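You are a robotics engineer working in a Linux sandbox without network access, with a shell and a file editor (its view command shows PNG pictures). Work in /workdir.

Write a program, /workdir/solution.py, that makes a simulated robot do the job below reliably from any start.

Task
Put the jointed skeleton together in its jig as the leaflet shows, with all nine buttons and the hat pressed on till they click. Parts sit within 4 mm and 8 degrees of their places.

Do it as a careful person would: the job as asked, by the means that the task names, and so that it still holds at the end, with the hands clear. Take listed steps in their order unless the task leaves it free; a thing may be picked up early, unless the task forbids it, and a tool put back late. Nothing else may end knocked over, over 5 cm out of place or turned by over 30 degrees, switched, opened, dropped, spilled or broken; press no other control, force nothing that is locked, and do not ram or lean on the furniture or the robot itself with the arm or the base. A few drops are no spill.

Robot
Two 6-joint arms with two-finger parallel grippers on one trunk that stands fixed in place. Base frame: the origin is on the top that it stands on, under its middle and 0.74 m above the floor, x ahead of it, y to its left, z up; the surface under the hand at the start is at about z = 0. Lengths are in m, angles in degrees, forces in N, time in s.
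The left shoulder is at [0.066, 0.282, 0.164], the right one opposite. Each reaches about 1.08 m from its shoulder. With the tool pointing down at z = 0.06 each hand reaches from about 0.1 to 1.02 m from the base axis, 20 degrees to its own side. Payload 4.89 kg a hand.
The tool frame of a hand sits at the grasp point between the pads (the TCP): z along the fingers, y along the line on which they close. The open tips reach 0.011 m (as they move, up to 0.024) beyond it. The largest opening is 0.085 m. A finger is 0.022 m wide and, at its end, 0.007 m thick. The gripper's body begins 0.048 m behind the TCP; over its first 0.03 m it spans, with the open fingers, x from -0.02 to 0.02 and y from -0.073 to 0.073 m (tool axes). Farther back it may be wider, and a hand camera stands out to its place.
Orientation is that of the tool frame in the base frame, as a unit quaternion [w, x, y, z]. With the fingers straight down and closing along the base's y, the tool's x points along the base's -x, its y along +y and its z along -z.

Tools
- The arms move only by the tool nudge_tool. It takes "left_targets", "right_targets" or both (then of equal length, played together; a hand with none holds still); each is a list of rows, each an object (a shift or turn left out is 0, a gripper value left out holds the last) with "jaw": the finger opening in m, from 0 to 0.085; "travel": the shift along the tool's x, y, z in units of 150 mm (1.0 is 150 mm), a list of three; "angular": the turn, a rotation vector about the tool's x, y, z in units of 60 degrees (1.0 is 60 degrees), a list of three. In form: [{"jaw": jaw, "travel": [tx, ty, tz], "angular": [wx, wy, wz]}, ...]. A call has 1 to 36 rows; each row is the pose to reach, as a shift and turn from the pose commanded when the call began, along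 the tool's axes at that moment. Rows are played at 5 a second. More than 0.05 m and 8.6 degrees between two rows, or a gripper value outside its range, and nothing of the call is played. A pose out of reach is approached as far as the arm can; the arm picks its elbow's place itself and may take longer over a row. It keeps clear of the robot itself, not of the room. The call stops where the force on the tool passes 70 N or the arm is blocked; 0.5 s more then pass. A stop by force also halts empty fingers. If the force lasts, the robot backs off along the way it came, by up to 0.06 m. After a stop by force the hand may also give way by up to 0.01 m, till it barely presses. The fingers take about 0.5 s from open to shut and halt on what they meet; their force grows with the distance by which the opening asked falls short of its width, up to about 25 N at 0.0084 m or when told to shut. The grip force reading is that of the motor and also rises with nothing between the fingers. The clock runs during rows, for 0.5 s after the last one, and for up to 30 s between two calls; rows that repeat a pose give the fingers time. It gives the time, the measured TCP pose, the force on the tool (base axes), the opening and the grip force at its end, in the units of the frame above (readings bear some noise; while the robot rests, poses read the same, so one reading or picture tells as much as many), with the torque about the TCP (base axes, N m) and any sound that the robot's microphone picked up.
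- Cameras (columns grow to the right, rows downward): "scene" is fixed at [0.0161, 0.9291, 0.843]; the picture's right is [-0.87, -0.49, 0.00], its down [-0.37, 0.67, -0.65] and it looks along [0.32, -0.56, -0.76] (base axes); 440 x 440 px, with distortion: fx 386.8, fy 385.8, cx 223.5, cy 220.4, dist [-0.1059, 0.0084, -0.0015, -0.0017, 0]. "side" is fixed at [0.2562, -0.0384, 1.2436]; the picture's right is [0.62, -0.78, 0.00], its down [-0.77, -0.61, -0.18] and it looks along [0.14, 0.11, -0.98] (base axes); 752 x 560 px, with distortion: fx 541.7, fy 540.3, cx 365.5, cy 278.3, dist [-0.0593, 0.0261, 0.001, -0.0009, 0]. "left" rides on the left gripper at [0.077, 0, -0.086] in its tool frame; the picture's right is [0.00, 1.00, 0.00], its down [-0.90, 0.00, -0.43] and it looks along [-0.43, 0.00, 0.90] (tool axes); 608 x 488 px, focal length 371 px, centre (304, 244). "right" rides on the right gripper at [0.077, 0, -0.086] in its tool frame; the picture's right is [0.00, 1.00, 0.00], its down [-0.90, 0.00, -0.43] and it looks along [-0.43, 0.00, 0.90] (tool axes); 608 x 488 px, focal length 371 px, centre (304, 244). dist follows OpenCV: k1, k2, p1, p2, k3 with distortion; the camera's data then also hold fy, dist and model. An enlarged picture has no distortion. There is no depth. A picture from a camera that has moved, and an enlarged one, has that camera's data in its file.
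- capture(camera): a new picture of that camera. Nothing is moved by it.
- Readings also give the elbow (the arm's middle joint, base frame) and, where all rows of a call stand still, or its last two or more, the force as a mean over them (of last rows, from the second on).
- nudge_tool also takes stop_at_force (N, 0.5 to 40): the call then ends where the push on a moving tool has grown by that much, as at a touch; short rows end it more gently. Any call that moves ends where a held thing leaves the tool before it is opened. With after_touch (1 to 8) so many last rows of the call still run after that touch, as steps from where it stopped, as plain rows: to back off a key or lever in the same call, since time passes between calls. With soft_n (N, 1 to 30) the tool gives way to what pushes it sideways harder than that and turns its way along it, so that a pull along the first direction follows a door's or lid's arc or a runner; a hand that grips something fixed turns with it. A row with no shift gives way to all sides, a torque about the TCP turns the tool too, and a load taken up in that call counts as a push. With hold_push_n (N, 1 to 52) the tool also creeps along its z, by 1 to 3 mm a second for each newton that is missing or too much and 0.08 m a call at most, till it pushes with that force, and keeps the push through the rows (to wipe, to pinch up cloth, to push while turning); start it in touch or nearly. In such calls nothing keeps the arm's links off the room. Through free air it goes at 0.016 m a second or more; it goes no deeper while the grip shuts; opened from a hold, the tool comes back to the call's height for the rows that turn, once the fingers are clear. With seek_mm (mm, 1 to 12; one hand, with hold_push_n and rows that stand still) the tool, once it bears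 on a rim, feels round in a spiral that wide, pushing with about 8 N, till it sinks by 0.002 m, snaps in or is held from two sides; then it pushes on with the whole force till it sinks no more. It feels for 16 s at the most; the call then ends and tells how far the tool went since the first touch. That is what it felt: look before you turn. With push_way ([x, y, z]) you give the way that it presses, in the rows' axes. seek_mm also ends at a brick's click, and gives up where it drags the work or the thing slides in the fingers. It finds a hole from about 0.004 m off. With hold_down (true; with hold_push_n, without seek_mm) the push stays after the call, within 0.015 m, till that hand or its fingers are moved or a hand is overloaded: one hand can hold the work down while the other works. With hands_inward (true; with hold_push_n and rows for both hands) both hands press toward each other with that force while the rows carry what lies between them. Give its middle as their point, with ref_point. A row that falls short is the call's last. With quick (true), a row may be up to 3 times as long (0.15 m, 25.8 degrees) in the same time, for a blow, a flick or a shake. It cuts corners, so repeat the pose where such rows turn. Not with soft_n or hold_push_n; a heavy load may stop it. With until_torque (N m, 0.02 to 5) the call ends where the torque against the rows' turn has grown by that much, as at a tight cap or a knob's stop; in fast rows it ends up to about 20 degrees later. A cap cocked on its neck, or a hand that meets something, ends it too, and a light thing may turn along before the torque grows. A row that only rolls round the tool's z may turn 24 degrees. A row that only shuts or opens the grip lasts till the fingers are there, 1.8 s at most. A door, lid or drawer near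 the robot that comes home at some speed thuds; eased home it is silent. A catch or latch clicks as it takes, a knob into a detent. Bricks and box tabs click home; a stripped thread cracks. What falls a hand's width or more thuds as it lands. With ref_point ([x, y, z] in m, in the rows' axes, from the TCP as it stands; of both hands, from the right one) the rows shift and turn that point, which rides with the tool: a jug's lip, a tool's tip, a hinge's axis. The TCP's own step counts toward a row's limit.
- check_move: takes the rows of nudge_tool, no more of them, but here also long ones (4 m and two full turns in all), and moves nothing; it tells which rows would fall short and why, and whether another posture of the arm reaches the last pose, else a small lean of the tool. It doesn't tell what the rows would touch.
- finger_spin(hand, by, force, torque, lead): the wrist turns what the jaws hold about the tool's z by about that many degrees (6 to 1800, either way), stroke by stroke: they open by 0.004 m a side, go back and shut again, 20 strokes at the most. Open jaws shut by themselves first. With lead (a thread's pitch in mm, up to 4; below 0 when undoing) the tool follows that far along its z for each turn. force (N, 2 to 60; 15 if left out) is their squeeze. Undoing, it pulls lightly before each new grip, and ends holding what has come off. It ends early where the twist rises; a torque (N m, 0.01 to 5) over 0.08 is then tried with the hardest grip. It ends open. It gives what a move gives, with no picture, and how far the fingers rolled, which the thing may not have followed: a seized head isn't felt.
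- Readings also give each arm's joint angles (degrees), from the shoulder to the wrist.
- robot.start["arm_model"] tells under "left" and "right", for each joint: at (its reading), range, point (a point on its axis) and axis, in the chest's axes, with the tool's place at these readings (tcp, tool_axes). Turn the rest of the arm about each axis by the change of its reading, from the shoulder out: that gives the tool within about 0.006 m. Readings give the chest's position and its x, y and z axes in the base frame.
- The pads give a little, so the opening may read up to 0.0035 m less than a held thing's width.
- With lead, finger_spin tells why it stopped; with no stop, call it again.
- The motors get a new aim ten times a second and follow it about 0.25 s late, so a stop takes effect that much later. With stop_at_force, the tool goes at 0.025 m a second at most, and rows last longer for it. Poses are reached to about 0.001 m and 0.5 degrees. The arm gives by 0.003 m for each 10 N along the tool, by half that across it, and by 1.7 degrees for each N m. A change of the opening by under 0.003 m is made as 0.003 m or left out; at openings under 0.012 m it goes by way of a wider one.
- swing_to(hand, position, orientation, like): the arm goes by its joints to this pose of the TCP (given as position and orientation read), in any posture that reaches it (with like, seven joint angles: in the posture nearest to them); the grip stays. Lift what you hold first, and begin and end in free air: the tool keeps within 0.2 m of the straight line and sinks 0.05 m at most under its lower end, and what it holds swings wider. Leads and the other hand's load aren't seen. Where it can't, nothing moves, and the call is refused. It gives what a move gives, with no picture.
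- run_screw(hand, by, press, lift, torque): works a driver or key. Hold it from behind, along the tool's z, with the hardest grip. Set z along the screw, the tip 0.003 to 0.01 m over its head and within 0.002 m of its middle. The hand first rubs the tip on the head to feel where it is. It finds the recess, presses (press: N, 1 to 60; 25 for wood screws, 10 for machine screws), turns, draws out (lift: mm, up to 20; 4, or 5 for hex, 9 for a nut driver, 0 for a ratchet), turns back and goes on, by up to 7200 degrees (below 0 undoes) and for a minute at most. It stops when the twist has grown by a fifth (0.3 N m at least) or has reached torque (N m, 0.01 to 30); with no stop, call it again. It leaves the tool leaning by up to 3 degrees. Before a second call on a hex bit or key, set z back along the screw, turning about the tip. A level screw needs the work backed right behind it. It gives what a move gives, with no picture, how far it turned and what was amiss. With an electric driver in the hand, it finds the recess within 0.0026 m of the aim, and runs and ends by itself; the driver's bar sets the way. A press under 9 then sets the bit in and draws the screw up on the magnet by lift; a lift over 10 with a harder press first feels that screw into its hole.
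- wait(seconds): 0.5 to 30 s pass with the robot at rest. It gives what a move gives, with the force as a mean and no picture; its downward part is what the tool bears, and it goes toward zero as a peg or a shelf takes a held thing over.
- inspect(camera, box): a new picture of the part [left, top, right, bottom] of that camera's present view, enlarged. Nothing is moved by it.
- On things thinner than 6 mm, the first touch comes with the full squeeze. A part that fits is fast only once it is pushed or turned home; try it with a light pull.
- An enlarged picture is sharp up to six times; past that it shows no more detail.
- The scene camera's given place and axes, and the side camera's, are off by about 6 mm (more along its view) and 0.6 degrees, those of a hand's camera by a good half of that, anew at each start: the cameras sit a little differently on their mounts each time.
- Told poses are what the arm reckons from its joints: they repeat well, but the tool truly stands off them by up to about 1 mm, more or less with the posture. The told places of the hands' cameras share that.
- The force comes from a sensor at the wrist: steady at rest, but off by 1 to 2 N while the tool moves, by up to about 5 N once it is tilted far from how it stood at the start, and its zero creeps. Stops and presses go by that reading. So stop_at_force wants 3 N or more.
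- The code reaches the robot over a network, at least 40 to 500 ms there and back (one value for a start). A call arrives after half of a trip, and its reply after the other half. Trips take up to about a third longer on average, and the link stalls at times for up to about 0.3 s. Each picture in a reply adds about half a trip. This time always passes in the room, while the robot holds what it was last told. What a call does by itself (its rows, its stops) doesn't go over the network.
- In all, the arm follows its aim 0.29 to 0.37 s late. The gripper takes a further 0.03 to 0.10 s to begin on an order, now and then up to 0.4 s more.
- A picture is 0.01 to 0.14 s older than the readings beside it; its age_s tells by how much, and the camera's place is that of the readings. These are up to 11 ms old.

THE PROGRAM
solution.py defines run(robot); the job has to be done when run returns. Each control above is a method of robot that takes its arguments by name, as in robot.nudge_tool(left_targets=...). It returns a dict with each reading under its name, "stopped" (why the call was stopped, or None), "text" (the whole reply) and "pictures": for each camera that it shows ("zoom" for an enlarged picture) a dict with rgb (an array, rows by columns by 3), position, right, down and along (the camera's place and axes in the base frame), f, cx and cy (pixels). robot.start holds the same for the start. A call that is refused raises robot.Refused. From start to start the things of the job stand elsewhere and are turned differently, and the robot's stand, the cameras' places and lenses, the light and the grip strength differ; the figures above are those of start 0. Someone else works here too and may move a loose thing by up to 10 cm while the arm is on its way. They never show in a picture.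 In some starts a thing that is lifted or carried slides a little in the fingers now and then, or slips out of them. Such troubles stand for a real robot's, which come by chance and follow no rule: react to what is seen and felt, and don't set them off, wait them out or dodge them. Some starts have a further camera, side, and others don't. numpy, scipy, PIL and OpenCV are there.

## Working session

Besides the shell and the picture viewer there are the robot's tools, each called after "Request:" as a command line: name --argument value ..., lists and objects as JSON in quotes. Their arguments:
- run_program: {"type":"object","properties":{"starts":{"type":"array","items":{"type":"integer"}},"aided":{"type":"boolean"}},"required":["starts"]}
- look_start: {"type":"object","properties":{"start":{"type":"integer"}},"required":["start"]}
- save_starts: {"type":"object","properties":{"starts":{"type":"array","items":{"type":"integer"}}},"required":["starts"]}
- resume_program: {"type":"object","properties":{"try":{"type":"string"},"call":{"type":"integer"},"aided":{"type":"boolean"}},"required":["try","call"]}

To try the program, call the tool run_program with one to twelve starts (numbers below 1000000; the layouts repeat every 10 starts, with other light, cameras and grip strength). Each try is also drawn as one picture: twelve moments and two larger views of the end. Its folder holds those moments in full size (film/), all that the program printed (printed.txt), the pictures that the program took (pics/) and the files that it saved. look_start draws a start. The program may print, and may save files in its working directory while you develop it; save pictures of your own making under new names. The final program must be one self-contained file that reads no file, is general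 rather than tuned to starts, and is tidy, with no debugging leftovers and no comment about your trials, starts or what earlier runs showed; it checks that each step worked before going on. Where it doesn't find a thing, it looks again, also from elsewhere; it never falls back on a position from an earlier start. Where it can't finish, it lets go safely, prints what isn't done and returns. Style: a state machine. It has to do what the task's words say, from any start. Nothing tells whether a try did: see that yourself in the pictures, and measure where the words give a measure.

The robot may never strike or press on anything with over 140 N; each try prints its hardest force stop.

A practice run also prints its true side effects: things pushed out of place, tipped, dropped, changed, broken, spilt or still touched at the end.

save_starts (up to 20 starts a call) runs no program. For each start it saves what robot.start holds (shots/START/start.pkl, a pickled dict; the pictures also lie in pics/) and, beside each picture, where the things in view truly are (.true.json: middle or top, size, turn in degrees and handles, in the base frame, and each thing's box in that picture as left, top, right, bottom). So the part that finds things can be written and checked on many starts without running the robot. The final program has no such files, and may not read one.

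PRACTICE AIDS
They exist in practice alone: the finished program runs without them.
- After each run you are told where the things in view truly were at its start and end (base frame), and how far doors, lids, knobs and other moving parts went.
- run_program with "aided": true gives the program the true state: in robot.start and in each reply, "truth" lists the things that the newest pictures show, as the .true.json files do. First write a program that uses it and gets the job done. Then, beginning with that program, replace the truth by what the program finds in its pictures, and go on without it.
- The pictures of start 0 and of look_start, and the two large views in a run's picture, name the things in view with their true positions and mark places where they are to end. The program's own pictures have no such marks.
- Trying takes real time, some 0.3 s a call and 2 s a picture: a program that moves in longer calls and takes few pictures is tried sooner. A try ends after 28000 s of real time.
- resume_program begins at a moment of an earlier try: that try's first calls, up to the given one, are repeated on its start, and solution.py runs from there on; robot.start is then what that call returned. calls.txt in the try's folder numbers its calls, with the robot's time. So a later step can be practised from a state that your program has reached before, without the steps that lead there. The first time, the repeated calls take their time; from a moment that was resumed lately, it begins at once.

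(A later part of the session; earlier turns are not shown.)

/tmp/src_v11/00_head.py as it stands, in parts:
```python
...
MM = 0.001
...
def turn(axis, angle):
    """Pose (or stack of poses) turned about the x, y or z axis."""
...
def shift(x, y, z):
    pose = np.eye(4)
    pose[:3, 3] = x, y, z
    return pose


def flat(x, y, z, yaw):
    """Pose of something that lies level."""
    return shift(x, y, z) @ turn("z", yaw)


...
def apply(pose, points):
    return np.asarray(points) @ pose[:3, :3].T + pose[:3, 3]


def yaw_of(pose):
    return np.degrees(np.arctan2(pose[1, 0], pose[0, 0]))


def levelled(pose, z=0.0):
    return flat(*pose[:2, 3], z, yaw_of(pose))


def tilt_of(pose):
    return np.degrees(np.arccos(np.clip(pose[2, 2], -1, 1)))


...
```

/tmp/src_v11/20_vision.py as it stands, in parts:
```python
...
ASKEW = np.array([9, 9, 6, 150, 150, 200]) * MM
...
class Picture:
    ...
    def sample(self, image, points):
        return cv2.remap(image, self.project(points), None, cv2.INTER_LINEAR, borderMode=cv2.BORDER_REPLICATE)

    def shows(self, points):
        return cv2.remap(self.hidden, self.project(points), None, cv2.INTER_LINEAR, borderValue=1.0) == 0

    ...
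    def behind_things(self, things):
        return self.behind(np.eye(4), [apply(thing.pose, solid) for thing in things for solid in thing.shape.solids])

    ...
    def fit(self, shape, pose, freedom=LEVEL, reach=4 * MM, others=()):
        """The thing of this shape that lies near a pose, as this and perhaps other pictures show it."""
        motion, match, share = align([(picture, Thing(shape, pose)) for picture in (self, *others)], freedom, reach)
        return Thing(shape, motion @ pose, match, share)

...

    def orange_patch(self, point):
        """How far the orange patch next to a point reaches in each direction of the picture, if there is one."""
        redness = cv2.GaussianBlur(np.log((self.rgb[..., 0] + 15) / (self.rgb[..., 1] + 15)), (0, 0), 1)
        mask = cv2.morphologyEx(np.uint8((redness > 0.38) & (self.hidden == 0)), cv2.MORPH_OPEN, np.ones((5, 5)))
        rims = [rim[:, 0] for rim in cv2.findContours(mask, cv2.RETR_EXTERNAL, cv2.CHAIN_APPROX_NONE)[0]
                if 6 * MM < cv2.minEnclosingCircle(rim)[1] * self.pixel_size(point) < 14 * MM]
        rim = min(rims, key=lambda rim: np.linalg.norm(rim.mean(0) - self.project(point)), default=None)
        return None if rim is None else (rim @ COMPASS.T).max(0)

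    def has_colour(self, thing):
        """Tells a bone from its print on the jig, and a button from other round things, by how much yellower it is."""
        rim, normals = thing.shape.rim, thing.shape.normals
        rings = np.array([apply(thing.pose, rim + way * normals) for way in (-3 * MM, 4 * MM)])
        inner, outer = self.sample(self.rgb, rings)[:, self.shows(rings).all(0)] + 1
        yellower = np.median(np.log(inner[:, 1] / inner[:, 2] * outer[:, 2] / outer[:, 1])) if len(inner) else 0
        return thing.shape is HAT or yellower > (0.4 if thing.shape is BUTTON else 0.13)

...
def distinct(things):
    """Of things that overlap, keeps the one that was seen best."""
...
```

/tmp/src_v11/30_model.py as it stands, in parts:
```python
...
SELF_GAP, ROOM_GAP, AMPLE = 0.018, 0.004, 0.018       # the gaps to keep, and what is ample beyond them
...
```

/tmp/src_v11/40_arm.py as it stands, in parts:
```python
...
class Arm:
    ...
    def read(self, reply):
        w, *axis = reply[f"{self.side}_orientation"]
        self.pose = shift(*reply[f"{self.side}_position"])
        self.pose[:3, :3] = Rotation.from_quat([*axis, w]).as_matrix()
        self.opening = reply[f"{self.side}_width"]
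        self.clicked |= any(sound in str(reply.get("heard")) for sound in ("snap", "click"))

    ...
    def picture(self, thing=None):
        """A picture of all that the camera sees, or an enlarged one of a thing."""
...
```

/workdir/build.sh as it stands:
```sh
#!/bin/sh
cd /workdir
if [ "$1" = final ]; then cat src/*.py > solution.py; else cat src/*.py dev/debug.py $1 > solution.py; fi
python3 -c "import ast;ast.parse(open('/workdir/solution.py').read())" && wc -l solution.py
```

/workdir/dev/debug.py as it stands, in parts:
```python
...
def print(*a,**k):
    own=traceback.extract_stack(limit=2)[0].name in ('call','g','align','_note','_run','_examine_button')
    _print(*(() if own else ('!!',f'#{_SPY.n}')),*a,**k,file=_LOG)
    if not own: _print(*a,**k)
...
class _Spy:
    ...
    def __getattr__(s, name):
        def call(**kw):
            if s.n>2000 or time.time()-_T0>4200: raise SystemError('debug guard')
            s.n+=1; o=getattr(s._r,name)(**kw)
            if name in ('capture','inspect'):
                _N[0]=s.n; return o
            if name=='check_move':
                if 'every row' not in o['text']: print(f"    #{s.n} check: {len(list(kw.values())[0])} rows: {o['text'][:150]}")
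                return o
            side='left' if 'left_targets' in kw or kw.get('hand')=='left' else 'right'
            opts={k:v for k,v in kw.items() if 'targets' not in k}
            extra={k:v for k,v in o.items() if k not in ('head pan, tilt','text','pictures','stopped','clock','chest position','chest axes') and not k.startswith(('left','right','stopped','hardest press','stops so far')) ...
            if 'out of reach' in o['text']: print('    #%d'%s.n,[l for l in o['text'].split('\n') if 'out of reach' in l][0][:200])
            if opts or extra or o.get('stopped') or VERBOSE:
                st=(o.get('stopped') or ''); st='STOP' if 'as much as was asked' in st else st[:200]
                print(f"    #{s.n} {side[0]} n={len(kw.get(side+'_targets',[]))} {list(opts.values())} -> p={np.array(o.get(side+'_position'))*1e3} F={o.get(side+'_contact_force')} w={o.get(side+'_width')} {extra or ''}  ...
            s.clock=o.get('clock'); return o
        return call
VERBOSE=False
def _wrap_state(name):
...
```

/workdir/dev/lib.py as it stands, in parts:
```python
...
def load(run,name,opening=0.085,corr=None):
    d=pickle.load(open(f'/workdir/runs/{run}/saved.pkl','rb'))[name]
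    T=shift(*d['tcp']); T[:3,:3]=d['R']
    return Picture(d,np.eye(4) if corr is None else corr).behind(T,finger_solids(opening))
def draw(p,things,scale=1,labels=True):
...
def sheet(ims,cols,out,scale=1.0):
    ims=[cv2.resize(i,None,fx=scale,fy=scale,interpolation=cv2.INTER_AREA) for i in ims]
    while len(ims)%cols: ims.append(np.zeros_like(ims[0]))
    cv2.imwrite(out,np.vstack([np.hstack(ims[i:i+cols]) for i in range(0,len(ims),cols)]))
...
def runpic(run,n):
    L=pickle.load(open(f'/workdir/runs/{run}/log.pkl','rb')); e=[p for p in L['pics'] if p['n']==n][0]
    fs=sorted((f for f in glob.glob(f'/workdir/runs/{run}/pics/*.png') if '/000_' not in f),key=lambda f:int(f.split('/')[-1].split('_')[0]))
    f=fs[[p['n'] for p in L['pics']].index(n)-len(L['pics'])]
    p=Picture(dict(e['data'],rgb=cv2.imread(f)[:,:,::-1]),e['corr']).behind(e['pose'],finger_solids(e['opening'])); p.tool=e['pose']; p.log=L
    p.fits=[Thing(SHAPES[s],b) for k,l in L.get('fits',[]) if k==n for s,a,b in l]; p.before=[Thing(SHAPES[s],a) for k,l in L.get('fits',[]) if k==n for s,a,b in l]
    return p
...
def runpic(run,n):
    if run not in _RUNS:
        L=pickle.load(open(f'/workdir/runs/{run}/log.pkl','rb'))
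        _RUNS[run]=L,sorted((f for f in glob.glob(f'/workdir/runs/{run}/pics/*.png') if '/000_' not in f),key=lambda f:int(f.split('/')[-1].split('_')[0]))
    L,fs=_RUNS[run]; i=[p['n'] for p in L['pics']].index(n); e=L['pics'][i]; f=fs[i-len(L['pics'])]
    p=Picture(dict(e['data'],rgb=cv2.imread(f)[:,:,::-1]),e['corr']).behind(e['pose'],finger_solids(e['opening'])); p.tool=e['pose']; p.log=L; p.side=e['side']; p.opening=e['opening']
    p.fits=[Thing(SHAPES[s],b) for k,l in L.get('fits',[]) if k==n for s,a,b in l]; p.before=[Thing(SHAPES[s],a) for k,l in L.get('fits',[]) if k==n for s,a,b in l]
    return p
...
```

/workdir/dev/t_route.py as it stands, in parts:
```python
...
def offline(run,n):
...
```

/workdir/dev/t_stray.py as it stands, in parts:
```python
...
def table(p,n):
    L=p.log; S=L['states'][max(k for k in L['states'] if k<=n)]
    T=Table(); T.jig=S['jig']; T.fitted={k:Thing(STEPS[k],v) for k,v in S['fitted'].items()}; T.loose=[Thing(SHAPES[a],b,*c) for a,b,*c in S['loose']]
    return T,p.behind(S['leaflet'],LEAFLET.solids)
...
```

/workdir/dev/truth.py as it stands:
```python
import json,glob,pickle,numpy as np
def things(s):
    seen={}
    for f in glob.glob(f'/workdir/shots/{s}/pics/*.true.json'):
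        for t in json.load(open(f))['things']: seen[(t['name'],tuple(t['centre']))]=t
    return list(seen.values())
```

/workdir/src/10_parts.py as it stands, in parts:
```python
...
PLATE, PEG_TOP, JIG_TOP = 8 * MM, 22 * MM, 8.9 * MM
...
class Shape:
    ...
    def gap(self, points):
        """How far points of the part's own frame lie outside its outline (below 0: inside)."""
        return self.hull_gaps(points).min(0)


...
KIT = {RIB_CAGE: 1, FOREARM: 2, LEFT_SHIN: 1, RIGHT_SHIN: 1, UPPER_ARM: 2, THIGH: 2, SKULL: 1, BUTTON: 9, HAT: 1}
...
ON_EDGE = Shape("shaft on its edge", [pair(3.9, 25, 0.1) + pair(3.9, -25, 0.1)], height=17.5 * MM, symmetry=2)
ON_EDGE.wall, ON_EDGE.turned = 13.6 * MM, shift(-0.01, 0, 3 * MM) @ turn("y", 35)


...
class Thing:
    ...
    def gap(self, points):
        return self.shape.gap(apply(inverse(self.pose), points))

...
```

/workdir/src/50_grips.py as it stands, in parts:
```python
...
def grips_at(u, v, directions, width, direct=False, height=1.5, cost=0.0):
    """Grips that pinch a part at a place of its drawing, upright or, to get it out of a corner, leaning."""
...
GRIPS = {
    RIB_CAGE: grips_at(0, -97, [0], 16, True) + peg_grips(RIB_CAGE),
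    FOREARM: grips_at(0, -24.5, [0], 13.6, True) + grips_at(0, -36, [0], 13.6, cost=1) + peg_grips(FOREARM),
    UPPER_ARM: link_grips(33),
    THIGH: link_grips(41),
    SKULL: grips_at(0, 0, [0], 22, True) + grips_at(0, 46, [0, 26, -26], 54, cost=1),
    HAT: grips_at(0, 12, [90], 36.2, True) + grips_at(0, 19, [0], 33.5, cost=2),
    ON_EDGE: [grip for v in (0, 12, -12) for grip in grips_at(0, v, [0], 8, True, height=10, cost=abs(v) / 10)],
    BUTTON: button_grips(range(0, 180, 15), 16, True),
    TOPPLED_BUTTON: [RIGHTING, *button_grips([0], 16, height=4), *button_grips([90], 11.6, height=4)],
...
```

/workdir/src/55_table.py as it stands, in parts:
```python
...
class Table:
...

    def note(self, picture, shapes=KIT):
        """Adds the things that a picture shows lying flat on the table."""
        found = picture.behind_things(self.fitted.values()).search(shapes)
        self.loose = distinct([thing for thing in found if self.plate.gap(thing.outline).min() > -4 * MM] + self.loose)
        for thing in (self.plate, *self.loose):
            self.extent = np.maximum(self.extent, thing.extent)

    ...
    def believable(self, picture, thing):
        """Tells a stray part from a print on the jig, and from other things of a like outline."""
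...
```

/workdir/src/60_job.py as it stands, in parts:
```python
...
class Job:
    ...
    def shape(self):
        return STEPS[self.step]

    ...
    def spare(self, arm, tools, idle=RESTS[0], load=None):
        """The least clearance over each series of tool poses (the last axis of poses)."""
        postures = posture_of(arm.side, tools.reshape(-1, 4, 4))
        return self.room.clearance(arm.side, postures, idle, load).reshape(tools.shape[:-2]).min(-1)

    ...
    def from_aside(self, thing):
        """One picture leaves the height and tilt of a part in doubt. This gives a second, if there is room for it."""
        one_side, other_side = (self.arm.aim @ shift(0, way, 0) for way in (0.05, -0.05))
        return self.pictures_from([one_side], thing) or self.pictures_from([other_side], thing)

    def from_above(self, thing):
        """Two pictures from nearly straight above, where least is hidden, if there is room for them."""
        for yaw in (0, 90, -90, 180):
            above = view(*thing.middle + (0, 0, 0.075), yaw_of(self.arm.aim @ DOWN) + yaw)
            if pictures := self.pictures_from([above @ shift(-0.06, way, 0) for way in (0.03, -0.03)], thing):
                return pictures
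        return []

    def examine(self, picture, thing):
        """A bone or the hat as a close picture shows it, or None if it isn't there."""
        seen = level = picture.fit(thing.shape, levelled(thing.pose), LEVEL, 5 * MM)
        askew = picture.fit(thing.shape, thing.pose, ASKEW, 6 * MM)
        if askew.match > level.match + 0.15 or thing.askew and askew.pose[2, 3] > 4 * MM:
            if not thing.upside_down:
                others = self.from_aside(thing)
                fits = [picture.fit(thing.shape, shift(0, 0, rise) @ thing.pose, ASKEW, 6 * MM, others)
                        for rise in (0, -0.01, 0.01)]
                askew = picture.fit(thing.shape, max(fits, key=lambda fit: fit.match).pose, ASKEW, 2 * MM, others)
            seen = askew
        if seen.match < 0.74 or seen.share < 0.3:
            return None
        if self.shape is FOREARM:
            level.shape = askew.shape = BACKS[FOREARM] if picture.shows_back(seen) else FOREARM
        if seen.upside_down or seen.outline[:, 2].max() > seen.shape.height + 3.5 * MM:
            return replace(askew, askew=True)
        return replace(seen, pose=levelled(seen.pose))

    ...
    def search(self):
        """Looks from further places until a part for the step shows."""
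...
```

View /tmp/g.png

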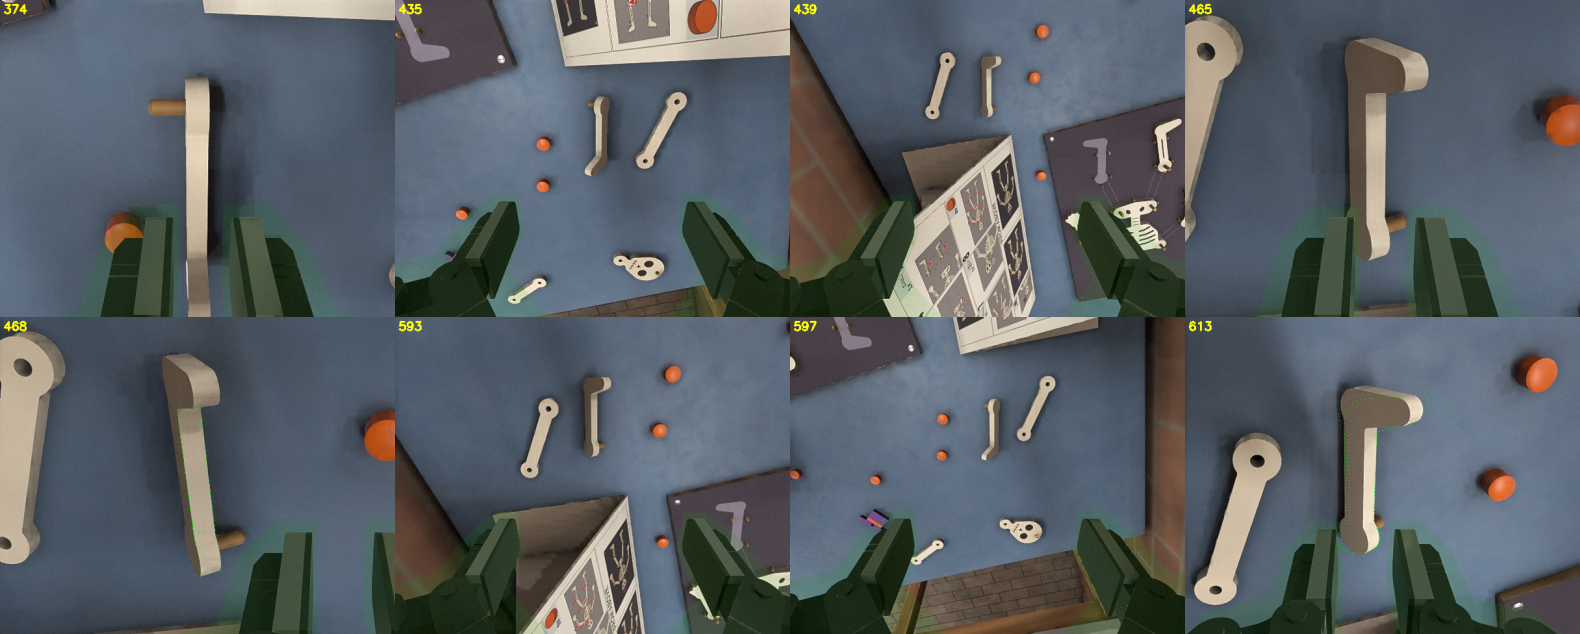

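```bash
cd /workdir && sed -n 1,168p src/30_model.py | grep -n "def clearance" -A42; cat > /tmp/t1.py <<'EOF'
exec(open('/workdir/dev/t_route.py').read())
job=offline('050_start51',379); arm=job.arms['right']
for tilt in (25,30,35):
  for g in GRIPS[ON_EDGE][0:1]+GRIPS[ON_EDGE][7:8]:
    st=shift(-0.01,0,3*MM)@turn('y',tilt)@g.hold
    tools=np.array([flat(0.5,-0.5,0,y) for y in range(0,360,45)])@st
    series=np.stack([shift(0,0,r)@tools for r in (0.06,0.01)],1)
    print(tilt,(job.spare(arm,series)*1e3).round(1),AMPLE)
EOF
python3 /tmp/t1.py
```

```text
117:    def clearance(self, side, postures, idle, load=None):
118-        """The room to spare in each posture, while the other arm stands in the posture idle; below 0 won't do."""
119-        arm, other = Figure(side, postures), Figure(opposite(side), idle)
120-        hand, cap = arm.tool_balls(HAND_BALLS), arm.link_balls(6, 3)
121-        wrist = join(cap, arm.link_balls(7, 2))
122-        whole = join(hand, wrist, arm.link_balls(3, 6), arm.link_balls(4, 3), arm.link_balls(5, 7))
123-        own = np.min([gap_between(hand, *arm.shoulder), gap_between(wrist, *arm.shoulder) - WRIST_GAP,
124-                      gap_between(whole, *POST), gap_between(whole, other.starts, other.ends, other.radii)], 0)
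125-        gaps = [np.maximum(own - SELF_GAP, (own - LEAST_SELF_GAP) / 5),
126-                self.furniture_gap(whole) - ROOM_GAP, self.furniture_gap(cap) - CAP_GAP,
127-                (hand[0][..., 2] - hand[1])[:, ~FINGER_BALLS].min(1) - PEG_TOP,
128-                (cap[0][..., 2] - cap[1]).min(1) - JIG_TOP - PEG_TOP - CAP_GAP]
129-        if load is not None:
130-            balls = arm.tool_balls(load)
131-            gaps += [self.furniture_gap(balls), gap_between(balls, *POST)]
132-            gaps += [gap_between(balls, *figure.shoulder) for figure in (arm, other)]
133-        return np.where(arm.possible, np.min(gaps, 0), -1.0)
134-
135-    def routes(self, side, start, goal, idle, load=None):
136-        """Series of tool poses that lead from one posture to another; first those that are low, short and roomy."""
137-        direct = leg(side, start, goal)
138-        if self.clearance(side, direct, idle, load).min() > AMPLE:
139-            yield Figure(side, direct).tool
140-        ways = [direct]
141-        for height in (0, 0.2, 0.36):
142-            for reach in (None, 0.3, 0.4, 0.5):
143-                vias = [np.r_[end[0], reach or end[1], max(height, end[2]), end[3:]] for end in (start, goal)]
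144-                for corners in ([start, *vias, goal], [start, vias[0], goal], [start, vias[1], goal]):
145-                    ways.append(np.concatenate([leg(side, a, b) for a, b in zip(corners, corners[1:])]))
146-        least = min(self.clearance(side, np.array([start, goal]), idle, load).min(), 0) - 2 * MM
147-        costs = []
148-        for postures in ways:
149-            spare = self.clearance(side, postures, idle, load)
150-            tight = np.maximum(1 - spare / AMPLE, 0)
151-            cost = len(postures) + 8 * (tight ** 2).sum() + 30 * postures[:, 2].max()
152-            costs.append(cost if spare.min() > least else np.inf)
153-        for index in np.argsort(costs)[:12]:
154-            if costs[index] < np.inf:
155-                yield Figure(side, ways[index]).tool
156-
157-
158-def opposite(side):
159-    return "right" if side == "left" else "left"
25 [   -2.8     1.1     8.6    24.7    24.7 -1000.     24.7    24.7] 0.018
25 [24.7  1.1  8.6  7.4 24.7 24.7 24.7 24.7] 0.018
30 [   -3.9   -13.      3.6    19.6    19.6 -1000.     19.6    19.6] 0.018
30 [ 16.2 -13.    3.6  11.6  19.6  19.6  19.6  19.6] 0.018
35 [-4.90e+00 -2.91e+01 -7.00e-01  1.42e+01  1.42e+01 -1.00e+03  1.42e+01
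  1.42e+01] 0.018
35 [ -4.3 -29.1  -0.7  14.2  14.2  14.2  14.2  14.2] 0.018
```

```bash
cd /workdir && python3 - <<'EOF'
def sub(f,a,b,n=1):
    s=open(f).read(); assert s.count(a)>=1,(f,a); open(f,'w').write(s.replace(a,b,n))
sub('src/10_parts.py','''ON_EDGE.wall, ON_EDGE.turned = 13.6 * MM, shift(-0.01, 0, 3 * MM) @ turn("y", 35)
''','''ON_EDGE.wall, ON_EDGE.turned = 13.6 * MM, shift(0.01, 0, 2 * MM) @ turn("y", -30)       # its peg points along u
''')
sub('src/20_vision.py','''    def orange_patch(self, point):''','''    def sign_of_peg(self, pose):
        """How clearly a peg sticks out along u from a bone that stands on its edge."""
        u, v = np.meshgrid(np.arange(9, 16) * MM, np.arange(-66, 67) * MM)
        points = apply(pose, np.dstack([u, v, 0 * u + 0.011]))
        profile = np.median(np.log(self.sample(self.rgb, points) + 10), 1)
        profile[self.shows(points).mean(1) < 0.7] = np.nan
        before, middle, after = profile[:-12], profile[6:-6], profile[12:]
        bump = np.minimum(np.linalg.norm(middle - before, axis=1), np.linalg.norm(middle - after, axis=1))
        return np.nan_to_num(bump - np.linalg.norm(before - after, axis=1)).max()

    def orange_patch(self, point):''')
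sub('src/60_job.py','''        others = self.from_aside(thing)
        fits = [picture.fit(ON_EDGE, levelled(thing.pose, floor), ASKEW, 6 * MM, others)
                for floor in (0, JIG_TOP, JIG_TOP + PLATE, JIG_TOP + 2 * PLATE)]
        seen = max(fits, key=lambda fit: fit.match)
        return Thing(ON_EDGE, levelled(seen.pose, max(seen.pose[2, 3], 0)), askew=True) if seen.match > 0.6 else None
''','''        if thing.looks:
            return replace(thing)
        others = self.from_above(thing) or self.from_aside(thing)
        fits = [picture.fit(ON_EDGE, levelled(thing.pose, floor), ASKEW, 6 * MM, others)
                for floor in (0, JIG_TOP, JIG_TOP + PLATE, JIG_TOP + 2 * PLATE)]
        seen = max(fits, key=lambda fit: fit.match)
        poses = [levelled(seen.pose, max(seen.pose[2, 3], 0)) @ turn("z", yaw) for yaw in (0, 180)]
        pose = max(poses, key=lambda pose: sum(each.sign_of_peg(pose) for each in (picture, *others)))
        return Thing(ON_EDGE, pose, askew=True) if seen.match > 0.6 else None
''')
sub('dev/debug.py',"if s.n>2000 or","if s.n>LIMIT[0] or")
sub('dev/debug.py',"VERBOSE=False","VERBOSE=False; LIMIT=[2000]")
EOF
cat > /tmp/t1.py <<'EOF'
exec(open('/workdir/dev/lib.py').read())
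run='050_start51'
for a,b in ((374,377),(382,385),(406,409),(414,417),(465,468),(473,476),(497,500),(505,508)):
    p,q=runpic(run,a),runpic(run,b)
    pose=levelled(q.fits[0].pose,0)
    print(a,round(yaw_of(pose)),[[round(x.sign_of_peg(pose@turn('z',y)),2) for x in (p,q)] for y in (0,180)])
EOF
python3 /tmp/t1.py
```

```text
374 165 [[np.float32(0.66), np.float32(0.64)], [np.float32(0.19), np.float32(0.25)]]
382 165 [[np.float32(0.66), np.float32(0.75)], [np.float32(0.07), np.float32(0.34)]]
406 -106 [[np.float32(0.56), np.float32(0.56)], [np.float32(0.01), np.float32(0.03)]]
414 -106 [[np.float32(0.44), np.float32(0.61)], [np.float32(0.0), np.float32(0.03)]]
465 164 [[np.float32(0.61), np.float32(0.3)], [np.float32(0.07), np.float32(0.07)]]
473 164 [[np.float32(0.2), np.float32(0.37)], [np.float32(0.04), np.float32(0.1)]]
497 164 [[np.float32(0.08), np.float32(0.33)], [np.float32(0.14), np.float32(0.08)]]
505 164 [[np.float32(0.01), np.float32(0.42)], [np.float32(0.05), np.float32(0.01)]]
```

```bash
cd /workdir && python3 dev/mkresume.py 049_start51 366; cat >> /tmp/resume.py <<'EOF'
LIMIT[0]=366+75
def _EXTRA(job):
    job.step='right shin'; job.lost_at=np.array([0.44,-0.408,0.05])
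    ch=job.choose
    def choose():
        if 'right shin' in job.table.fitted: return None
        return ch()
    job.choose=choose
    return job.look_nearby
EOF
./build.sh /tmp/resume.py
```

```text
1867 solution.py
```

Request:
resume_program --try "049_start51" --call 366

```text
start 51: the program ran to its end; ended at 694 s after 59 calls; force stops 0; side effects: none; picture: runs/051_start51/film.png
truly, at the start (base frame, m): rib cage middle [0.194, 0.204, 0.011], turned 55.0 degrees; forearm bone middle [0.199, 0.431, 0.011], turned 47.0 degrees; shin bone middle [0.277, 0.343, 0.011], turned -81.0 degrees; forearm bone middle [0.307, -0.435, 0.011], turned 142.0 degrees; shin bone middle [0.62, -0.597, 0.011], turned -66.0 degrees; skull middle [0.498, -0.711, 0.007], turned -130.0 degrees; upper arm bone middle [0.403, 0.339, 0.004], turned 65.0 degrees; thigh bone middle [0.378, 0.214, 0.004], turned -137.0 degrees; upper arm bone middle [0.298, -0.715, 0.004], turned -65.0 degrees; thigh bone middle [0.57, -0.491, 0.004], turned -37.0 degrees; orange button middle [0.665, 0.193, 0.006], turned -120.0 degrees; orange button middle [0.459, 0.154, 0.006], turned 43.0 degrees; orange button middle [0.297, 0.422, 0.006], turned -138.0 degrees; orange button middle [0.451, 0.193, 0.006], turned -168.0 degrees; orange button middle [0.427, -0.465, 0.006], turned -142.0 degrees; orange button middle [0.146, -0.484, 0.006], turned 142.0 degrees
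truly, at the end (base frame, m): rib cage middle [0.295, -0.121, 0.02], turned 0.0 degrees; forearm bone middle [0.399, -0.158, 0.02], turned 14.0 degrees; shin bone middle [0.237, -0.296, 0.02], turned 6.0 degrees; forearm bone middle [0.195, -0.158, 0.02], turned -8.0 degrees; shin bone middle [0.354, -0.296, 0.02], turned -6.0 degrees; skull middle [0.498, -0.711, 0.007], turned -130.0 degrees; upper arm bone middle [0.403, 0.339, 0.004], turned 65.0 degrees; thigh bone middle [0.378, 0.214, 0.004], turned -137.0 degrees; upper arm bone middle [0.298, -0.715, 0.004], turned -65.0 degrees; thigh bone middle [0.57, -0.491, 0.004], turned -37.0 degrees; orange button middle [0.665, 0.193, 0.006], turned -120.0 degrees; orange button middle [0.459, 0.154, 0.006], turned 43.0 degrees; orange button middle [0.451, 0.193, 0.006], turned -168.0 degrees; orange button middle [0.427, -0.465, 0.006], turned -142.0 degrees; orange button middle [0.146, -0.484, 0.006], turned 142.0 degrees; orange button middle [0.404, -0.522, 0.006], turned 60.0 degrees
Not done: left upper arm, right upper arm, left thigh, right thigh, skull, neck button, left shoulder button, right shoulder button, left elbow button, right elbow button, left hip button, right hip button, left knee button, right knee button, hat.
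```

```bash
cd /workdir; cut -c1-170 runs/051_start51/log.txt | grep -v short | head -50; python3 dev/mkresume.py 049_start55 147; cat >> /tmp/resume.py <<'EOF'
LIMIT[0]=147+85
def _EXTRA(job):
    job.step='left forearm'; job.lost_at=np.array([0.339,0.157,0.05])
    ch=job.choose
    def choose():
        if 'left forearm' in job.table.fitted: return None
        return ch()
    job.choose=choose
    return job.look_nearby
EOF
./build.sh /tmp/resume.py
```

```text
  #371 look_nearby -> choose
[627.8s @371 18s] right shin: right at (463.3,-444.9,14.5 y164.4 t5.7) offers=3 lean=0 w=8 idle=60.0 cost=0.8 ASKEW
    pic#379 examine_edge/shaft on its edge: d=[0.59 0.01 0.64] rot=[-2.72  2.25 -0.11] match=0.67 share=1.00
    pic#379 examine_edge/shaft on its edge: d=[-0.95  0.02  9.57] rot=[-3.95  2.04 -0.09] match=0.83 share=1.00
    pic#379 examine_edge/shaft on its edge: d=[-3.49  0.09 17.56] rot=[-1.9   1.61 -0.08] match=0.87 share=1.00
    pic#379 examine_edge/shaft on its edge: d=[-3.3   0.12 25.47] rot=[-0.33  1.66 -0.1 ] match=0.87 share=1.00
[633.8s @381 23s] right shin: right at (463.1,-447.9,0.0 y164.5 t0.0) offers=3 lean=0 w=8 idle=60.0 cost=0.8 ASKEW
    #390 r n=10 [6] -> p=[ 463.2 -447.9   31.8] F=[-0.3, -0.4, 0.7] w=0.0144  
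    #398 r n=20 [3] -> p=[ 464.5 -478.9   33.2] F=[-0.8, -1.2, 2.1] w=0.0081  STOP
  #400 turn_over -> look_nearby
  #403 look_nearby -> choose
[669.5s @403 45s] right shin: right at (464.3,-513.4,-0.2 y163.5 t0.0) offers=3 lean=0 w=14 idle=60.0 cost=0.8
    pic#407 examine/right shin: d=[-0.02  0.03  0.02] rot=[0.   0.   0.02] match=0.97 share=0.98
    pic#407 examine/right shin: d=[ 0.14  0.01 -0.71] rot=[-0.61  0.53  0.05] match=0.97 share=0.98
    #411 r n=5 [6] -> p=[ 472.2 -486.5   24.8] F=[0.4, -0.8, 0.2] w=0.0211  
    pic#417 fit_or_askew/right shin: d=[0.81 0.47 0.05] rot=[0.01 0.14 0.23] match=0.95 share=0.54
    pic#417 fit_or_askew/right shin: d=[ 0.86  0.45 -0.07] rot=[-0.17  0.26  0.24] match=0.95 share=0.54
    pic#417 sight/assembly: d=[-0.42  0.17  0.4 ] rot=[0.04 0.05 0.  ] match=0.97 share=0.23
    #422 r n=7 [7] -> p=[ 344.6 -288.9   33.8] F=[-0.3, 0.0, 1.1] w=0.0137  STOP
    pic#425 check/assembly: d=[-0.39  0.03  0.32] rot=[0.01 0.01 0.04] match=0.97 share=0.26
    pic#425 check/right shin: d=[ 0.05 -0.67 -0.43] rot=[-0.22  0.22 -0.13] match=0.99 share=0.95
    pic#425 check/right shin: d=[-0.08 -0.66 -0.03] rot=[-0.   -0.   -0.13] match=0.99 share=0.95
!! #425 Not done: left upper arm, right upper arm, left thigh, right thigh, skull, neck button, left shoulder button, right shoulder button, left elbow button, right elbo
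END clock 693.8 calls 425 pics 9 62s
1867 solution.py
```

Request:
resume_program --try "049_start55" --call 147

```text
start 55: the program crashed; ended at 432 s after 86 calls; force stops 0; side effects: none; picture: runs/052_start55/film.png
truly, at the start (base frame, m): rib cage middle [0.243, 0.457, 0.011], turned 150.0 degrees; forearm bone middle [0.622, 0.404, 0.011], turned 45.0 degrees; shin bone middle [0.639, 0.582, 0.011], turned -173.0 degrees; forearm bone middle [0.093, -0.269, 0.011], turned -49.0 degrees; shin bone middle [0.299, -0.36, 0.011], turned -75.0 degrees; skull middle [0.295, -0.238, 0.007], turned -37.0 degrees; upper arm bone middle [0.179, 0.643, 0.004], turned 148.0 degrees; thigh bone middle [0.481, 0.535, 0.004], turned 152.0 degrees; upper arm bone middle [0.282, -0.444, 0.004], turned -55.0 degrees; thigh bone middle [0.464, -0.217, 0.004], turned 172.0 degrees; orange button middle [0.397, 0.485, 0.006], turned -23.0 degrees; orange button middle [0.357, 0.524, 0.006], turned -82.0 degrees; orange button middle [0.449, 0.68, 0.006], turned 119.0 degrees; orange button middle [0.498, 0.363, 0.006], turned -57.0 degrees; orange button middle [0.532, -0.26, 0.006], turned -35.0 degrees; orange button middle [0.431, -0.342, 0.006], turned -168.0 degrees
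truly, at the end (base frame, m): rib cage middle [0.345, 0.128, 0.02], turned 0.0 degrees; forearm bone middle [0.352, 0.173, 0.026], turned 172.0 degrees; shin bone middle [0.639, 0.582, 0.011], turned -173.0 degrees; forearm bone middle [0.245, 0.092, 0.02], turned -8.0 degrees; shin bone middle [0.299, -0.36, 0.011], turned -75.0 degrees; skull middle [0.295, -0.238, 0.007], turned -37.0 degrees; thigh bone middle [0.481, 0.535, 0.004], turned 152.0 degrees; upper arm bone middle [0.282, -0.444, 0.004], turned -55.0 degrees; thigh bone middle [0.464, -0.217, 0.004], turned 172.0 degrees; orange button middle [0.397, 0.485, 0.006], turned -23.0 degrees; orange button middle [0.357, 0.524, 0.006], turned -82.0 degrees; orange button middle [0.449, 0.68, 0.006], turned 119.0 degrees; orange button middle [0.498, 0.363, 0.006], turned -57.0 degrees; orange button middle [0.532, -0.26, 0.006], turned -35.0 degrees; orange button middle [0.431, -0.342, 0.006], turned -168.0 degrees; orange button middle [0.648, -0.154, 0.006], turned -95.0 degrees
left forearm: the part is no longer where it was
left forearm: the part is no longer where it was
left forearm: the part is no longer where it was
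left forearm: stopped in row 2 (left hand): the held thing left the tool; the commanded pose is now the measured one
Traceback (most recent call last):
  File "solution.py", line 1838, in run
    def run(robot): _run(robot)
                    ~~~~^^^^^^^
  File "solution.py", line 1842, in _run
    try: (_PREPARE(_SPY) if _PREPARE else Job(_SPY)).run()
         ~~~~~~~~~~~~~~~~~~~~~~~~~~~~~~~~~~~~~~~~~~~~~~~^^
  File "solution.py", line 1206, in run
    state = state()
  File "solution.py", line 1563, in approach
    seen = (self.examine_button if self.shape is BUTTON else examine)(self.arm.picture(noted), noted)
  File "solution.py", line 1350, in examine
    others = self.from_aside(thing)
  File "solution.py", line 1334, in from_aside
    return self.pictures_from([one_side], thing) or self.pictures_from([other_side], thing)
           ~~~~~~~~~~~~~~~~~~^^^^^^^^^^^^^^^^^^^
  File "solution.py", line 1327, in pictures_from
    if not self.travel(arm, here):
           ~~~~~~~~~~~^^^^^^^^^^^
  File "solution.py", line 1251, in travel
    arm.follow(poses, opening)
    ~~~~~~~~~~^^^^^^^^^^^^^^^^
  File "solution.py", line 819, in follow
    stopped = self.play([*poses, poses[-1]], jaw)
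  File "solution.py", line 810, in play
    reply = self.robot.nudge_tool(**self.targets(batch, jaw), **options)
  File "solution.py", line 1779, in call
    if s.n>LIMIT[0] or time.time()-_T0>4200: raise SystemError('debug guard')
                                             ^^^^^^^^^^^^^^^^^^^^^^^^^^^^^^^^
SystemError: debug guard
```

```bash
cd /workdir; cut -c1-170 runs/052_start55/log.txt | grep -v short | head -50
```

```text
  #152 look_nearby -> choose
[301.3s @152 148s] left forearm: left at (352.4,197.5,6.2 y12.1 t7.5) offers=0 lean=30 w=8 idle=60.0 cost=20.1 ASKEW
    pic#161 examine_edge/shaft on its edge: d=[ -2.65  -2.19 -14.58] rot=[-0.9  -1.39  0.87] match=0.48 share=1.00
    pic#161 examine_edge/shaft on its edge: d=[-2.69 -2.22 -6.12] rot=[2.17 0.82 0.58] match=0.49 share=1.00
    pic#161 examine_edge/shaft on its edge: d=[-2.63 -2.22  1.6 ] rot=[-0.59 -0.29  0.92] match=0.49 share=1.00
    pic#161 examine_edge/shaft on its edge: d=[-2.59 -2.26  9.44] rot=[-1.4  -0.59  0.88] match=0.54 share=1.00
!! #163 left forearm: the part is no longer where it was
  #163 recover -> look_nearby
  #166 look_nearby -> choose
[317.4s @166 163s] left forearm: left at (357.5,137.7,5.2 y0.9 t2.9) offers=3 lean=0 w=8 idle=60.0 cost=7.3 ASKEW
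    pic#174 examine_edge/shaft on its edge: d=[-4.95 -2.47 -9.6 ] rot=[ 3.66 22.65  0.5 ] match=0.26 share=1.00
    pic#174 examine_edge/shaft on its edge: d=[  1.93  -2.2  -11.18] rot=[0.38 5.04 2.38] match=0.25 share=0.97
    pic#174 examine_edge/shaft on its edge: d=[ 3.67 -0.53 -5.45] rot=[ 0.85 -1.25 -3.12] match=0.28 share=1.00
    pic#174 examine_edge/shaft on its edge: d=[ 5.66 -1.62 -1.39] rot=[-10.   -19.6   -0.07] match=0.29 share=0.99
!! #176 left forearm: the part is no longer where it was
  #176 recover -> look_nearby
  #183 look_nearby -> choose
[355.2s @183 197s] left forearm: left at (350.7,196.7,5.9 y11.2 t4.5) offers=0 lean=30 w=8 idle=60.0 cost=20.6 ASKEW
    pic#192 examine_edge/shaft on its edge: d=[ -2.16  -0.53 -14.43] rot=[-9.49 -1.75 -0.31] match=0.51 share=1.00
    pic#192 examine_edge/shaft on its edge: d=[-2.08 -0.52 -5.7 ] rot=[-8.72 -2.01 -0.26] match=0.52 share=1.00
    pic#192 examine_edge/shaft on its edge: d=[-2.02 -0.52  2.11] rot=[-6.85 -1.8  -0.17] match=0.52 share=1.00
    pic#192 examine_edge/shaft on its edge: d=[-1.98 -0.56  9.93] rot=[-7.41 -1.84 -0.29] match=0.50 share=1.00
!! #194 left forearm: the part is no longer where it was
  #194 recover -> look_nearby
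  #201 look_nearby -> choose
[399.7s @201 234s] left forearm: left at (120.2,-245.2,-0.1 y-49.0 t0.0) offers=3 lean=0 w=14 idle=105.0 cost=1.5
    pic#207 examine/forearm: d=[-0.8   0.28 -0.57] rot=[-0.  -0.  -0.3] match=0.93 share=0.83
    pic#207 examine/forearm: d=[-0.02  0.3  -2.3 ] rot=[-0.19  0.72 -0.29] match=0.94 share=0.83
    #211 l n=5 [6] -> p=[ 101.1 -262.    24.8] F=[0.0, -0.6, 1.1] w=0.0199  
    pic#216 fit_or_askew/forearm: d=[ 0.28 -0.72 -0.25] rot=[-0.04 -0.1  -0.31] match=0.99 share=0.30
    pic#216 fit_or_askew/forearm: d=[ 0.59 -0.7  -0.71] rot=[-0.11  0.13 -0.31] match=0.99 share=0.30
    pic#216 sight/assembly: d=[-0.57 -0.61 -0.24] rot=[-0.02 -0.01 -0.3 ] match=0.96 share=0.35
    #218 l n=2 [] -> p=[246.5 102.8  45. ] F=[1.0, 0.6, 1.0] w=0.0  stopped in row 2 (left hand): the held thing left the tool; the commanded pose is now the measured one
!! #218 left forearm: stopped in row 2 (left hand): the held thing left the tool; the commanded pose is now the measured one
  #221 recover -> look_nearby
  #226 look_nearby -> choose
[429.8s @226 255s] left forearm: left at (249.4,128.5,16.7 y-8.0 t3.1) offers=0 lean=15 w=14 idle=60.0 cost=11.1 ASKEW
    pic#229 examine/forearm: d=[-7.27 -0.21  1.13] rot=[ 0.01 -0.    0.06] match=0.30 share=0.93
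    pic#229 examine/forearm: d=[ 1.09 -0.15  3.41] rot=[ 0.3  -2.24  0.01] match=0.95 share=0.91
END clock 431.6 calls 233 pics 20 257s
```

```bash
cd /workdir && python3 -c "
import pickle
L=pickle.load(open('/workdir/runs/052_start55/log.pkl','rb')); print([p['n'] for p in L['pics']][:40])"; cat > /tmp/t1.py <<'EOF'
exec(open('/workdir/dev/lib.py').read())
run='052_start55'; L=pickle.load(open(f'/workdir/runs/{run}/log.pkl','rb')); ns=[p['n'] for p in L['pics']]
i=ns.index(161); f=runpic(run,161).fits[-1]; ims=[]
for n in ns[i-2:i+1]:
    p=runpic(run,n); p.hidden*=0.3; ims.append(cv2.resize(draw(p,[f],labels=False),(608,488)))
sheet(ims,3,'/tmp/g.png',0.9)
EOF
python3 /tmp/t1.py
```

```text
[152, 156, 159, 161, 166, 169, 172, 174, 179, 183, 187, 190, 192, 197, 201, 207, 216, 226, 229, 232]
```

View /tmp/g.png

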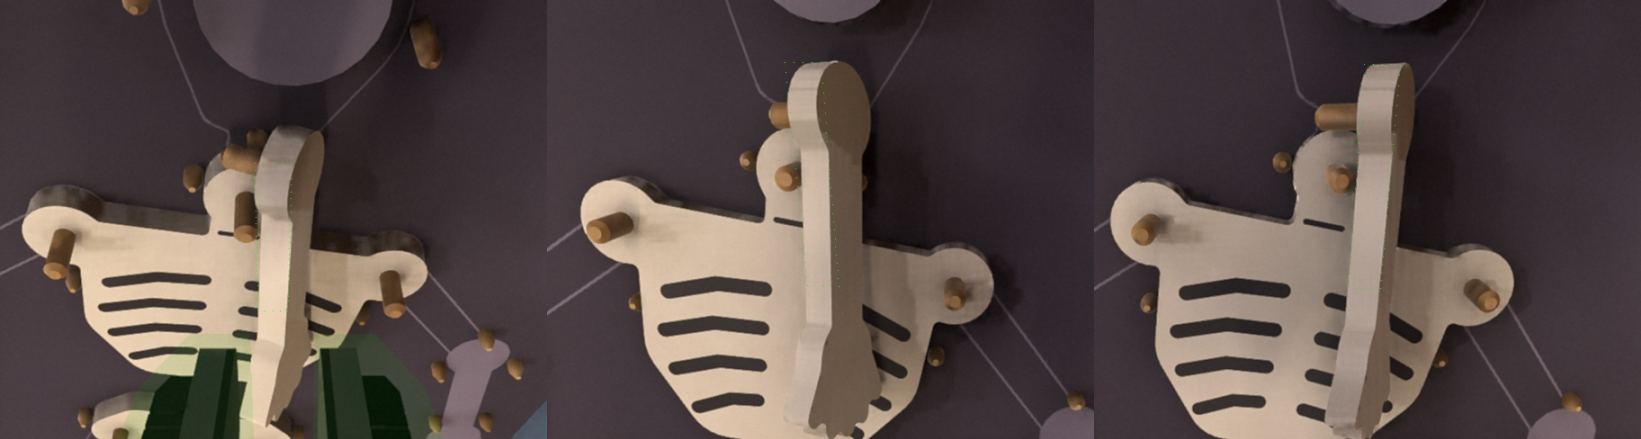

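```bash
cd /workdir && python3 - <<'EOF'
def sub(f,a,b,n=1):
    s=open(f).read(); assert s.count(a)>=1,(f,a); open(f,'w').write(s.replace(a,b,n))
sub('src/60_job.py','askew=True) if seen.match > 0.6 else None','askew=True) if seen.match > 0.42 else None')
sub('src/50_grips.py','''    ON_EDGE: [grip for v in (0, 12, -12) for grip in grips_at(0, v, [0], 8, True, height=10, cost=abs(v) / 10)],
''','''    ON_EDGE: [grip for v in (0, 10, -10, 20, -20) for grip in grips_at(0, v, [0], 8, True, 10, cost=abs(v) / 10)],
''')
EOF
./build.sh /tmp/resume.py
```

```text
1867 solution.py
```

Request:
resume_program --try "049_start55" --call 147

```text
start 55: the program ran to its end; ended at 375 s after 63 calls; force stops 0; side effects: none; picture: runs/053_start55/film.png
truly, at the start (base frame, m): rib cage middle [0.243, 0.457, 0.011], turned 150.0 degrees; forearm bone middle [0.622, 0.404, 0.011], turned 45.0 degrees; shin bone middle [0.639, 0.582, 0.011], turned -173.0 degrees; forearm bone middle [0.093, -0.269, 0.011], turned -49.0 degrees; shin bone middle [0.299, -0.36, 0.011], turned -75.0 degrees; skull middle [0.295, -0.238, 0.007], turned -37.0 degrees; upper arm bone middle [0.179, 0.643, 0.004], turned 148.0 degrees; thigh bone middle [0.481, 0.535, 0.004], turned 152.0 degrees; upper arm bone middle [0.282, -0.444, 0.004], turned -55.0 degrees; thigh bone middle [0.464, -0.217, 0.004], turned 172.0 degrees; orange button middle [0.397, 0.485, 0.006], turned -23.0 degrees; orange button middle [0.357, 0.524, 0.006], turned -82.0 degrees; orange button middle [0.449, 0.68, 0.006], turned 119.0 degrees; orange button middle [0.498, 0.363, 0.006], turned -57.0 degrees; orange button middle [0.532, -0.26, 0.006], turned -35.0 degrees; orange button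 middle [0.431, -0.342, 0.006], turned -168.0 degrees
truly, at the end (base frame, m): rib cage middle [0.344, 0.127, 0.02], turned 0.0 degrees; forearm bone middle [0.245, 0.091, 0.02], turned -8.0 degrees; shin bone middle [0.639, 0.582, 0.011], turned -173.0 degrees; forearm bone middle [0.093, -0.269, 0.011], turned -49.0 degrees; shin bone middle [0.299, -0.36, 0.011], turned -75.0 degrees; skull middle [0.295, -0.238, 0.007], turned -37.0 degrees; upper arm bone middle [0.179, 0.643, 0.004], turned 148.0 degrees; thigh bone middle [0.481, 0.535, 0.004], turned 152.0 degrees; upper arm bone middle [0.282, -0.444, 0.004], turned -55.0 degrees; thigh bone middle [0.464, -0.217, 0.004], turned 172.0 degrees; orange button middle [0.397, 0.485, 0.006], turned -23.0 degrees; orange button middle [0.357, 0.524, 0.006], turned -82.0 degrees; orange button middle [0.449, 0.68, 0.006], turned 119.0 degrees; orange button middle [0.498, 0.363, 0.006], turned -57.0 degrees; orange button middle [0.532, -0.26, 0.006], turned -35.0 degrees; orange button middle [0.431, -0.342, 0.006], turned -168.0 degrees
Not done: right forearm, left shin, right shin, left upper arm, right upper arm, left thigh, right thigh, skull, neck button, left shoulder button, right shoulder button, left elbow button, right elbow button, left hip button, right hip button, left knee button, right knee button, hat.
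```

```bash
cd /workdir; cut -c1-170 runs/053_start55/log.txt | grep -v short | head -50
```

```text
  #152 look_nearby -> choose
[301.2s @152 15s] left forearm: left at (353.5,197.3,5.6 y11.5 t4.9) offers=3 lean=0 w=8 idle=60.0 cost=7.8 ASKEW
    pic#161 examine_edge/shaft on its edge: d=[ -2.29  -3.34 -14.31] rot=[-4.53 -0.12  0.11] match=0.51 share=1.00
    pic#161 examine_edge/shaft on its edge: d=[-2.26 -3.37 -5.55] rot=[-3.85  0.06  0.14] match=0.53 share=1.00
    pic#161 examine_edge/shaft on its edge: d=[-2.21 -3.41  2.35] rot=[-3.88 -0.44  0.18] match=0.54 share=1.00
    pic#161 examine_edge/shaft on its edge: d=[-2.18 -3.44 10.24] rot=[-3.54 -0.31  0.19] match=0.53 share=1.00
[309.1s @163 21s] left forearm: left at (351.8,194.5,14.6 y-168.7 t0.0) offers=3 lean=0 w=8 idle=60.0 cost=2.7 ASKEW
    #172 l n=10 [6] -> p=[355.7 174.6  47. ] F=[0.4, 0.7, 0.4] w=0.0151  
    #180 l n=20 [3] -> p=[520.7 199.5  31. ] F=[0.7, 0.3, -0.8] w=0.008  
    #181 l n=2 [3] -> p=[520.8 199.2  29.2] F=[1.0, -0.8, 0.5] w=0.008  STOP
  #183 turn_over -> look_nearby
  #186 look_nearby -> choose
[347.3s @186 44s] left forearm: left at (530.4,165.0,0.2 y-165.4 t0.0) offers=3 lean=0 w=14 idle=60.0 cost=0.8
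    pic#190 examine/forearm: d=[-0.38  0.01 -0.35] rot=[ 0.   -0.    0.05] match=0.94 share=1.00
    pic#190 examine/forearm: d=[ 0.01  0.02 -1.28] rot=[0.27 0.62 0.04] match=0.95 share=1.00
    #196 l n=5 [6] -> p=[524.1 188.4  25. ] F=[1.0, 0.4, 0.7] w=0.0208  
    pic#202 fit_or_askew/forearm: d=[ 1.06  0.32 -0.54] rot=[-0.01 -0.38 -0.19] match=0.86 share=0.56
    pic#202 fit_or_askew/forearm: d=[ 1.3   0.33 -1.05] rot=[-0.38 -0.21 -0.24] match=0.86 share=0.56
    pic#202 sight/assembly: d=[1.85 0.62 0.33] rot=[ 0.01  0.01 -0.34] match=0.86 share=0.27
    #207 l n=7 [7] -> p=[246.5 101.8  33.7] F=[1.0, 0.3, 0.8] w=0.0137  STOP
    pic#210 check/assembly: d=[1.64 0.82 0.39] rot=[ 0.   -0.01 -0.34] match=0.90 share=0.29
    pic#210 check/forearm: d=[ 0.86 -0.45 -1.65] rot=[-0.21  0.66  0.26] match=0.96 share=0.96
    pic#210 check/forearm: d=[ 0.31 -0.47 -0.07] rot=[-0.   -0.    0.26] match=0.96 share=0.96
!! #210 Not done: right forearm, left shin, right shin, left upper arm, right upper arm, left thigh, right thigh, skull, neck button, left shoulder button, right shoulder
END clock 374.5 calls 210 pics 9 60s
```

```bash
cd /workdir && python3 - <<'EOF'
def sub(f,a,b,n=1):
    s=open(f).read(); assert s.count(a)>=1,(f,a); open(f,'w').write(s.replace(a,b,n))
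sub('src/60_job.py','''        poses = [levelled(seen.pose, max(seen.pose[2, 3], 0)) @ turn("z", yaw) for yaw in (0, 180)]
        pose = max(poses, key=lambda pose: sum(each.sign_of_peg(pose) for each in (picture, *others)))
        return Thing(ON_EDGE, pose, askew=True) if seen.match > 0.42 else None
''','''        if seen.match < 0.42 or seen.pose[2, 3] < self.table.floor_at(seen.middle) - 6 * MM:
            return None
        poses = [levelled(seen.pose, max(seen.pose[2, 3], 0)) @ turn("z", yaw) for yaw in (0, 180)]
        signs = [sum(each.sign_of_peg(pose) for each in (picture, *others)) for pose in poses]
        return Thing(ON_EDGE, poses[np.argmax(signs)], askew=True)
''')
sub('src/55_table.py','''    def note(self, picture, shapes=KIT):''','''    def floor_at(self, place):
        """The height of the table, the jig or the fitted part that a thing would rest on at a place."""
        return max([0, *(thing.middle[2] for thing in (self.plate, *self.fitted.values()) if thing.gap(place) < 0)])

    def note(self, picture, shapes=KIT):''')
EOF
cat > dev/t_edge.py <<'EOF'
exec(open('/workdir/dev/t_stray.py').read().split("if __name__")[0])
for run in sys.argv[1:]:
    L=pickle.load(open(f'/workdir/runs/{run}/log.pkl','rb')); n0=min(L['states'])
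    ns=[p['n'] for p in L['pics'] if p['n']>n0 and p['pose'][2,3]>0.17]
    ns=ns[::max(1,len(ns)//10)]; out=[]
    for n in ns:
        p=runpic(run,n); T,q=table(p,n)
        known=[t for t in T.things if t.shape.tint in ('pale','purple') and t is not T.fitted.get('rib cage')]
        m=q.behind_things(known)
        found=distinct([t for fl in (0.005,0.015,0.025) for t in m.search([ON_EDGE],fl,ASKEW,0.75) if T.believable(m,t)])
        out+=[f'#{n} {(t.middle*1e3).round()} t{tilt_of(t.pose):.0f} m{t.match:.2f} c{m.has_colour(t):d} fl{T.floor_at(t.middle)*1e3:.0f}' for t in found[:1]]
    print(run,len(ns),out,flush=True)
EOF
(timeout 280 python3 dev/t_edge.py 049_start5{0,2,3,4} > /tmp/a.txt &  timeout 280 python3 dev/t_edge.py 049_start5{6,7,8,9} > /tmp/b.txt; wait); cat /tmp/a.txt /tmp/b.txt
```

```text
049_start50 11 []
049_start52 12 []
049_start53 10 []
049_start54 19 []
049_start56 10 []
049_start57 12 []
049_start58 11 []
049_start59 13 []
```

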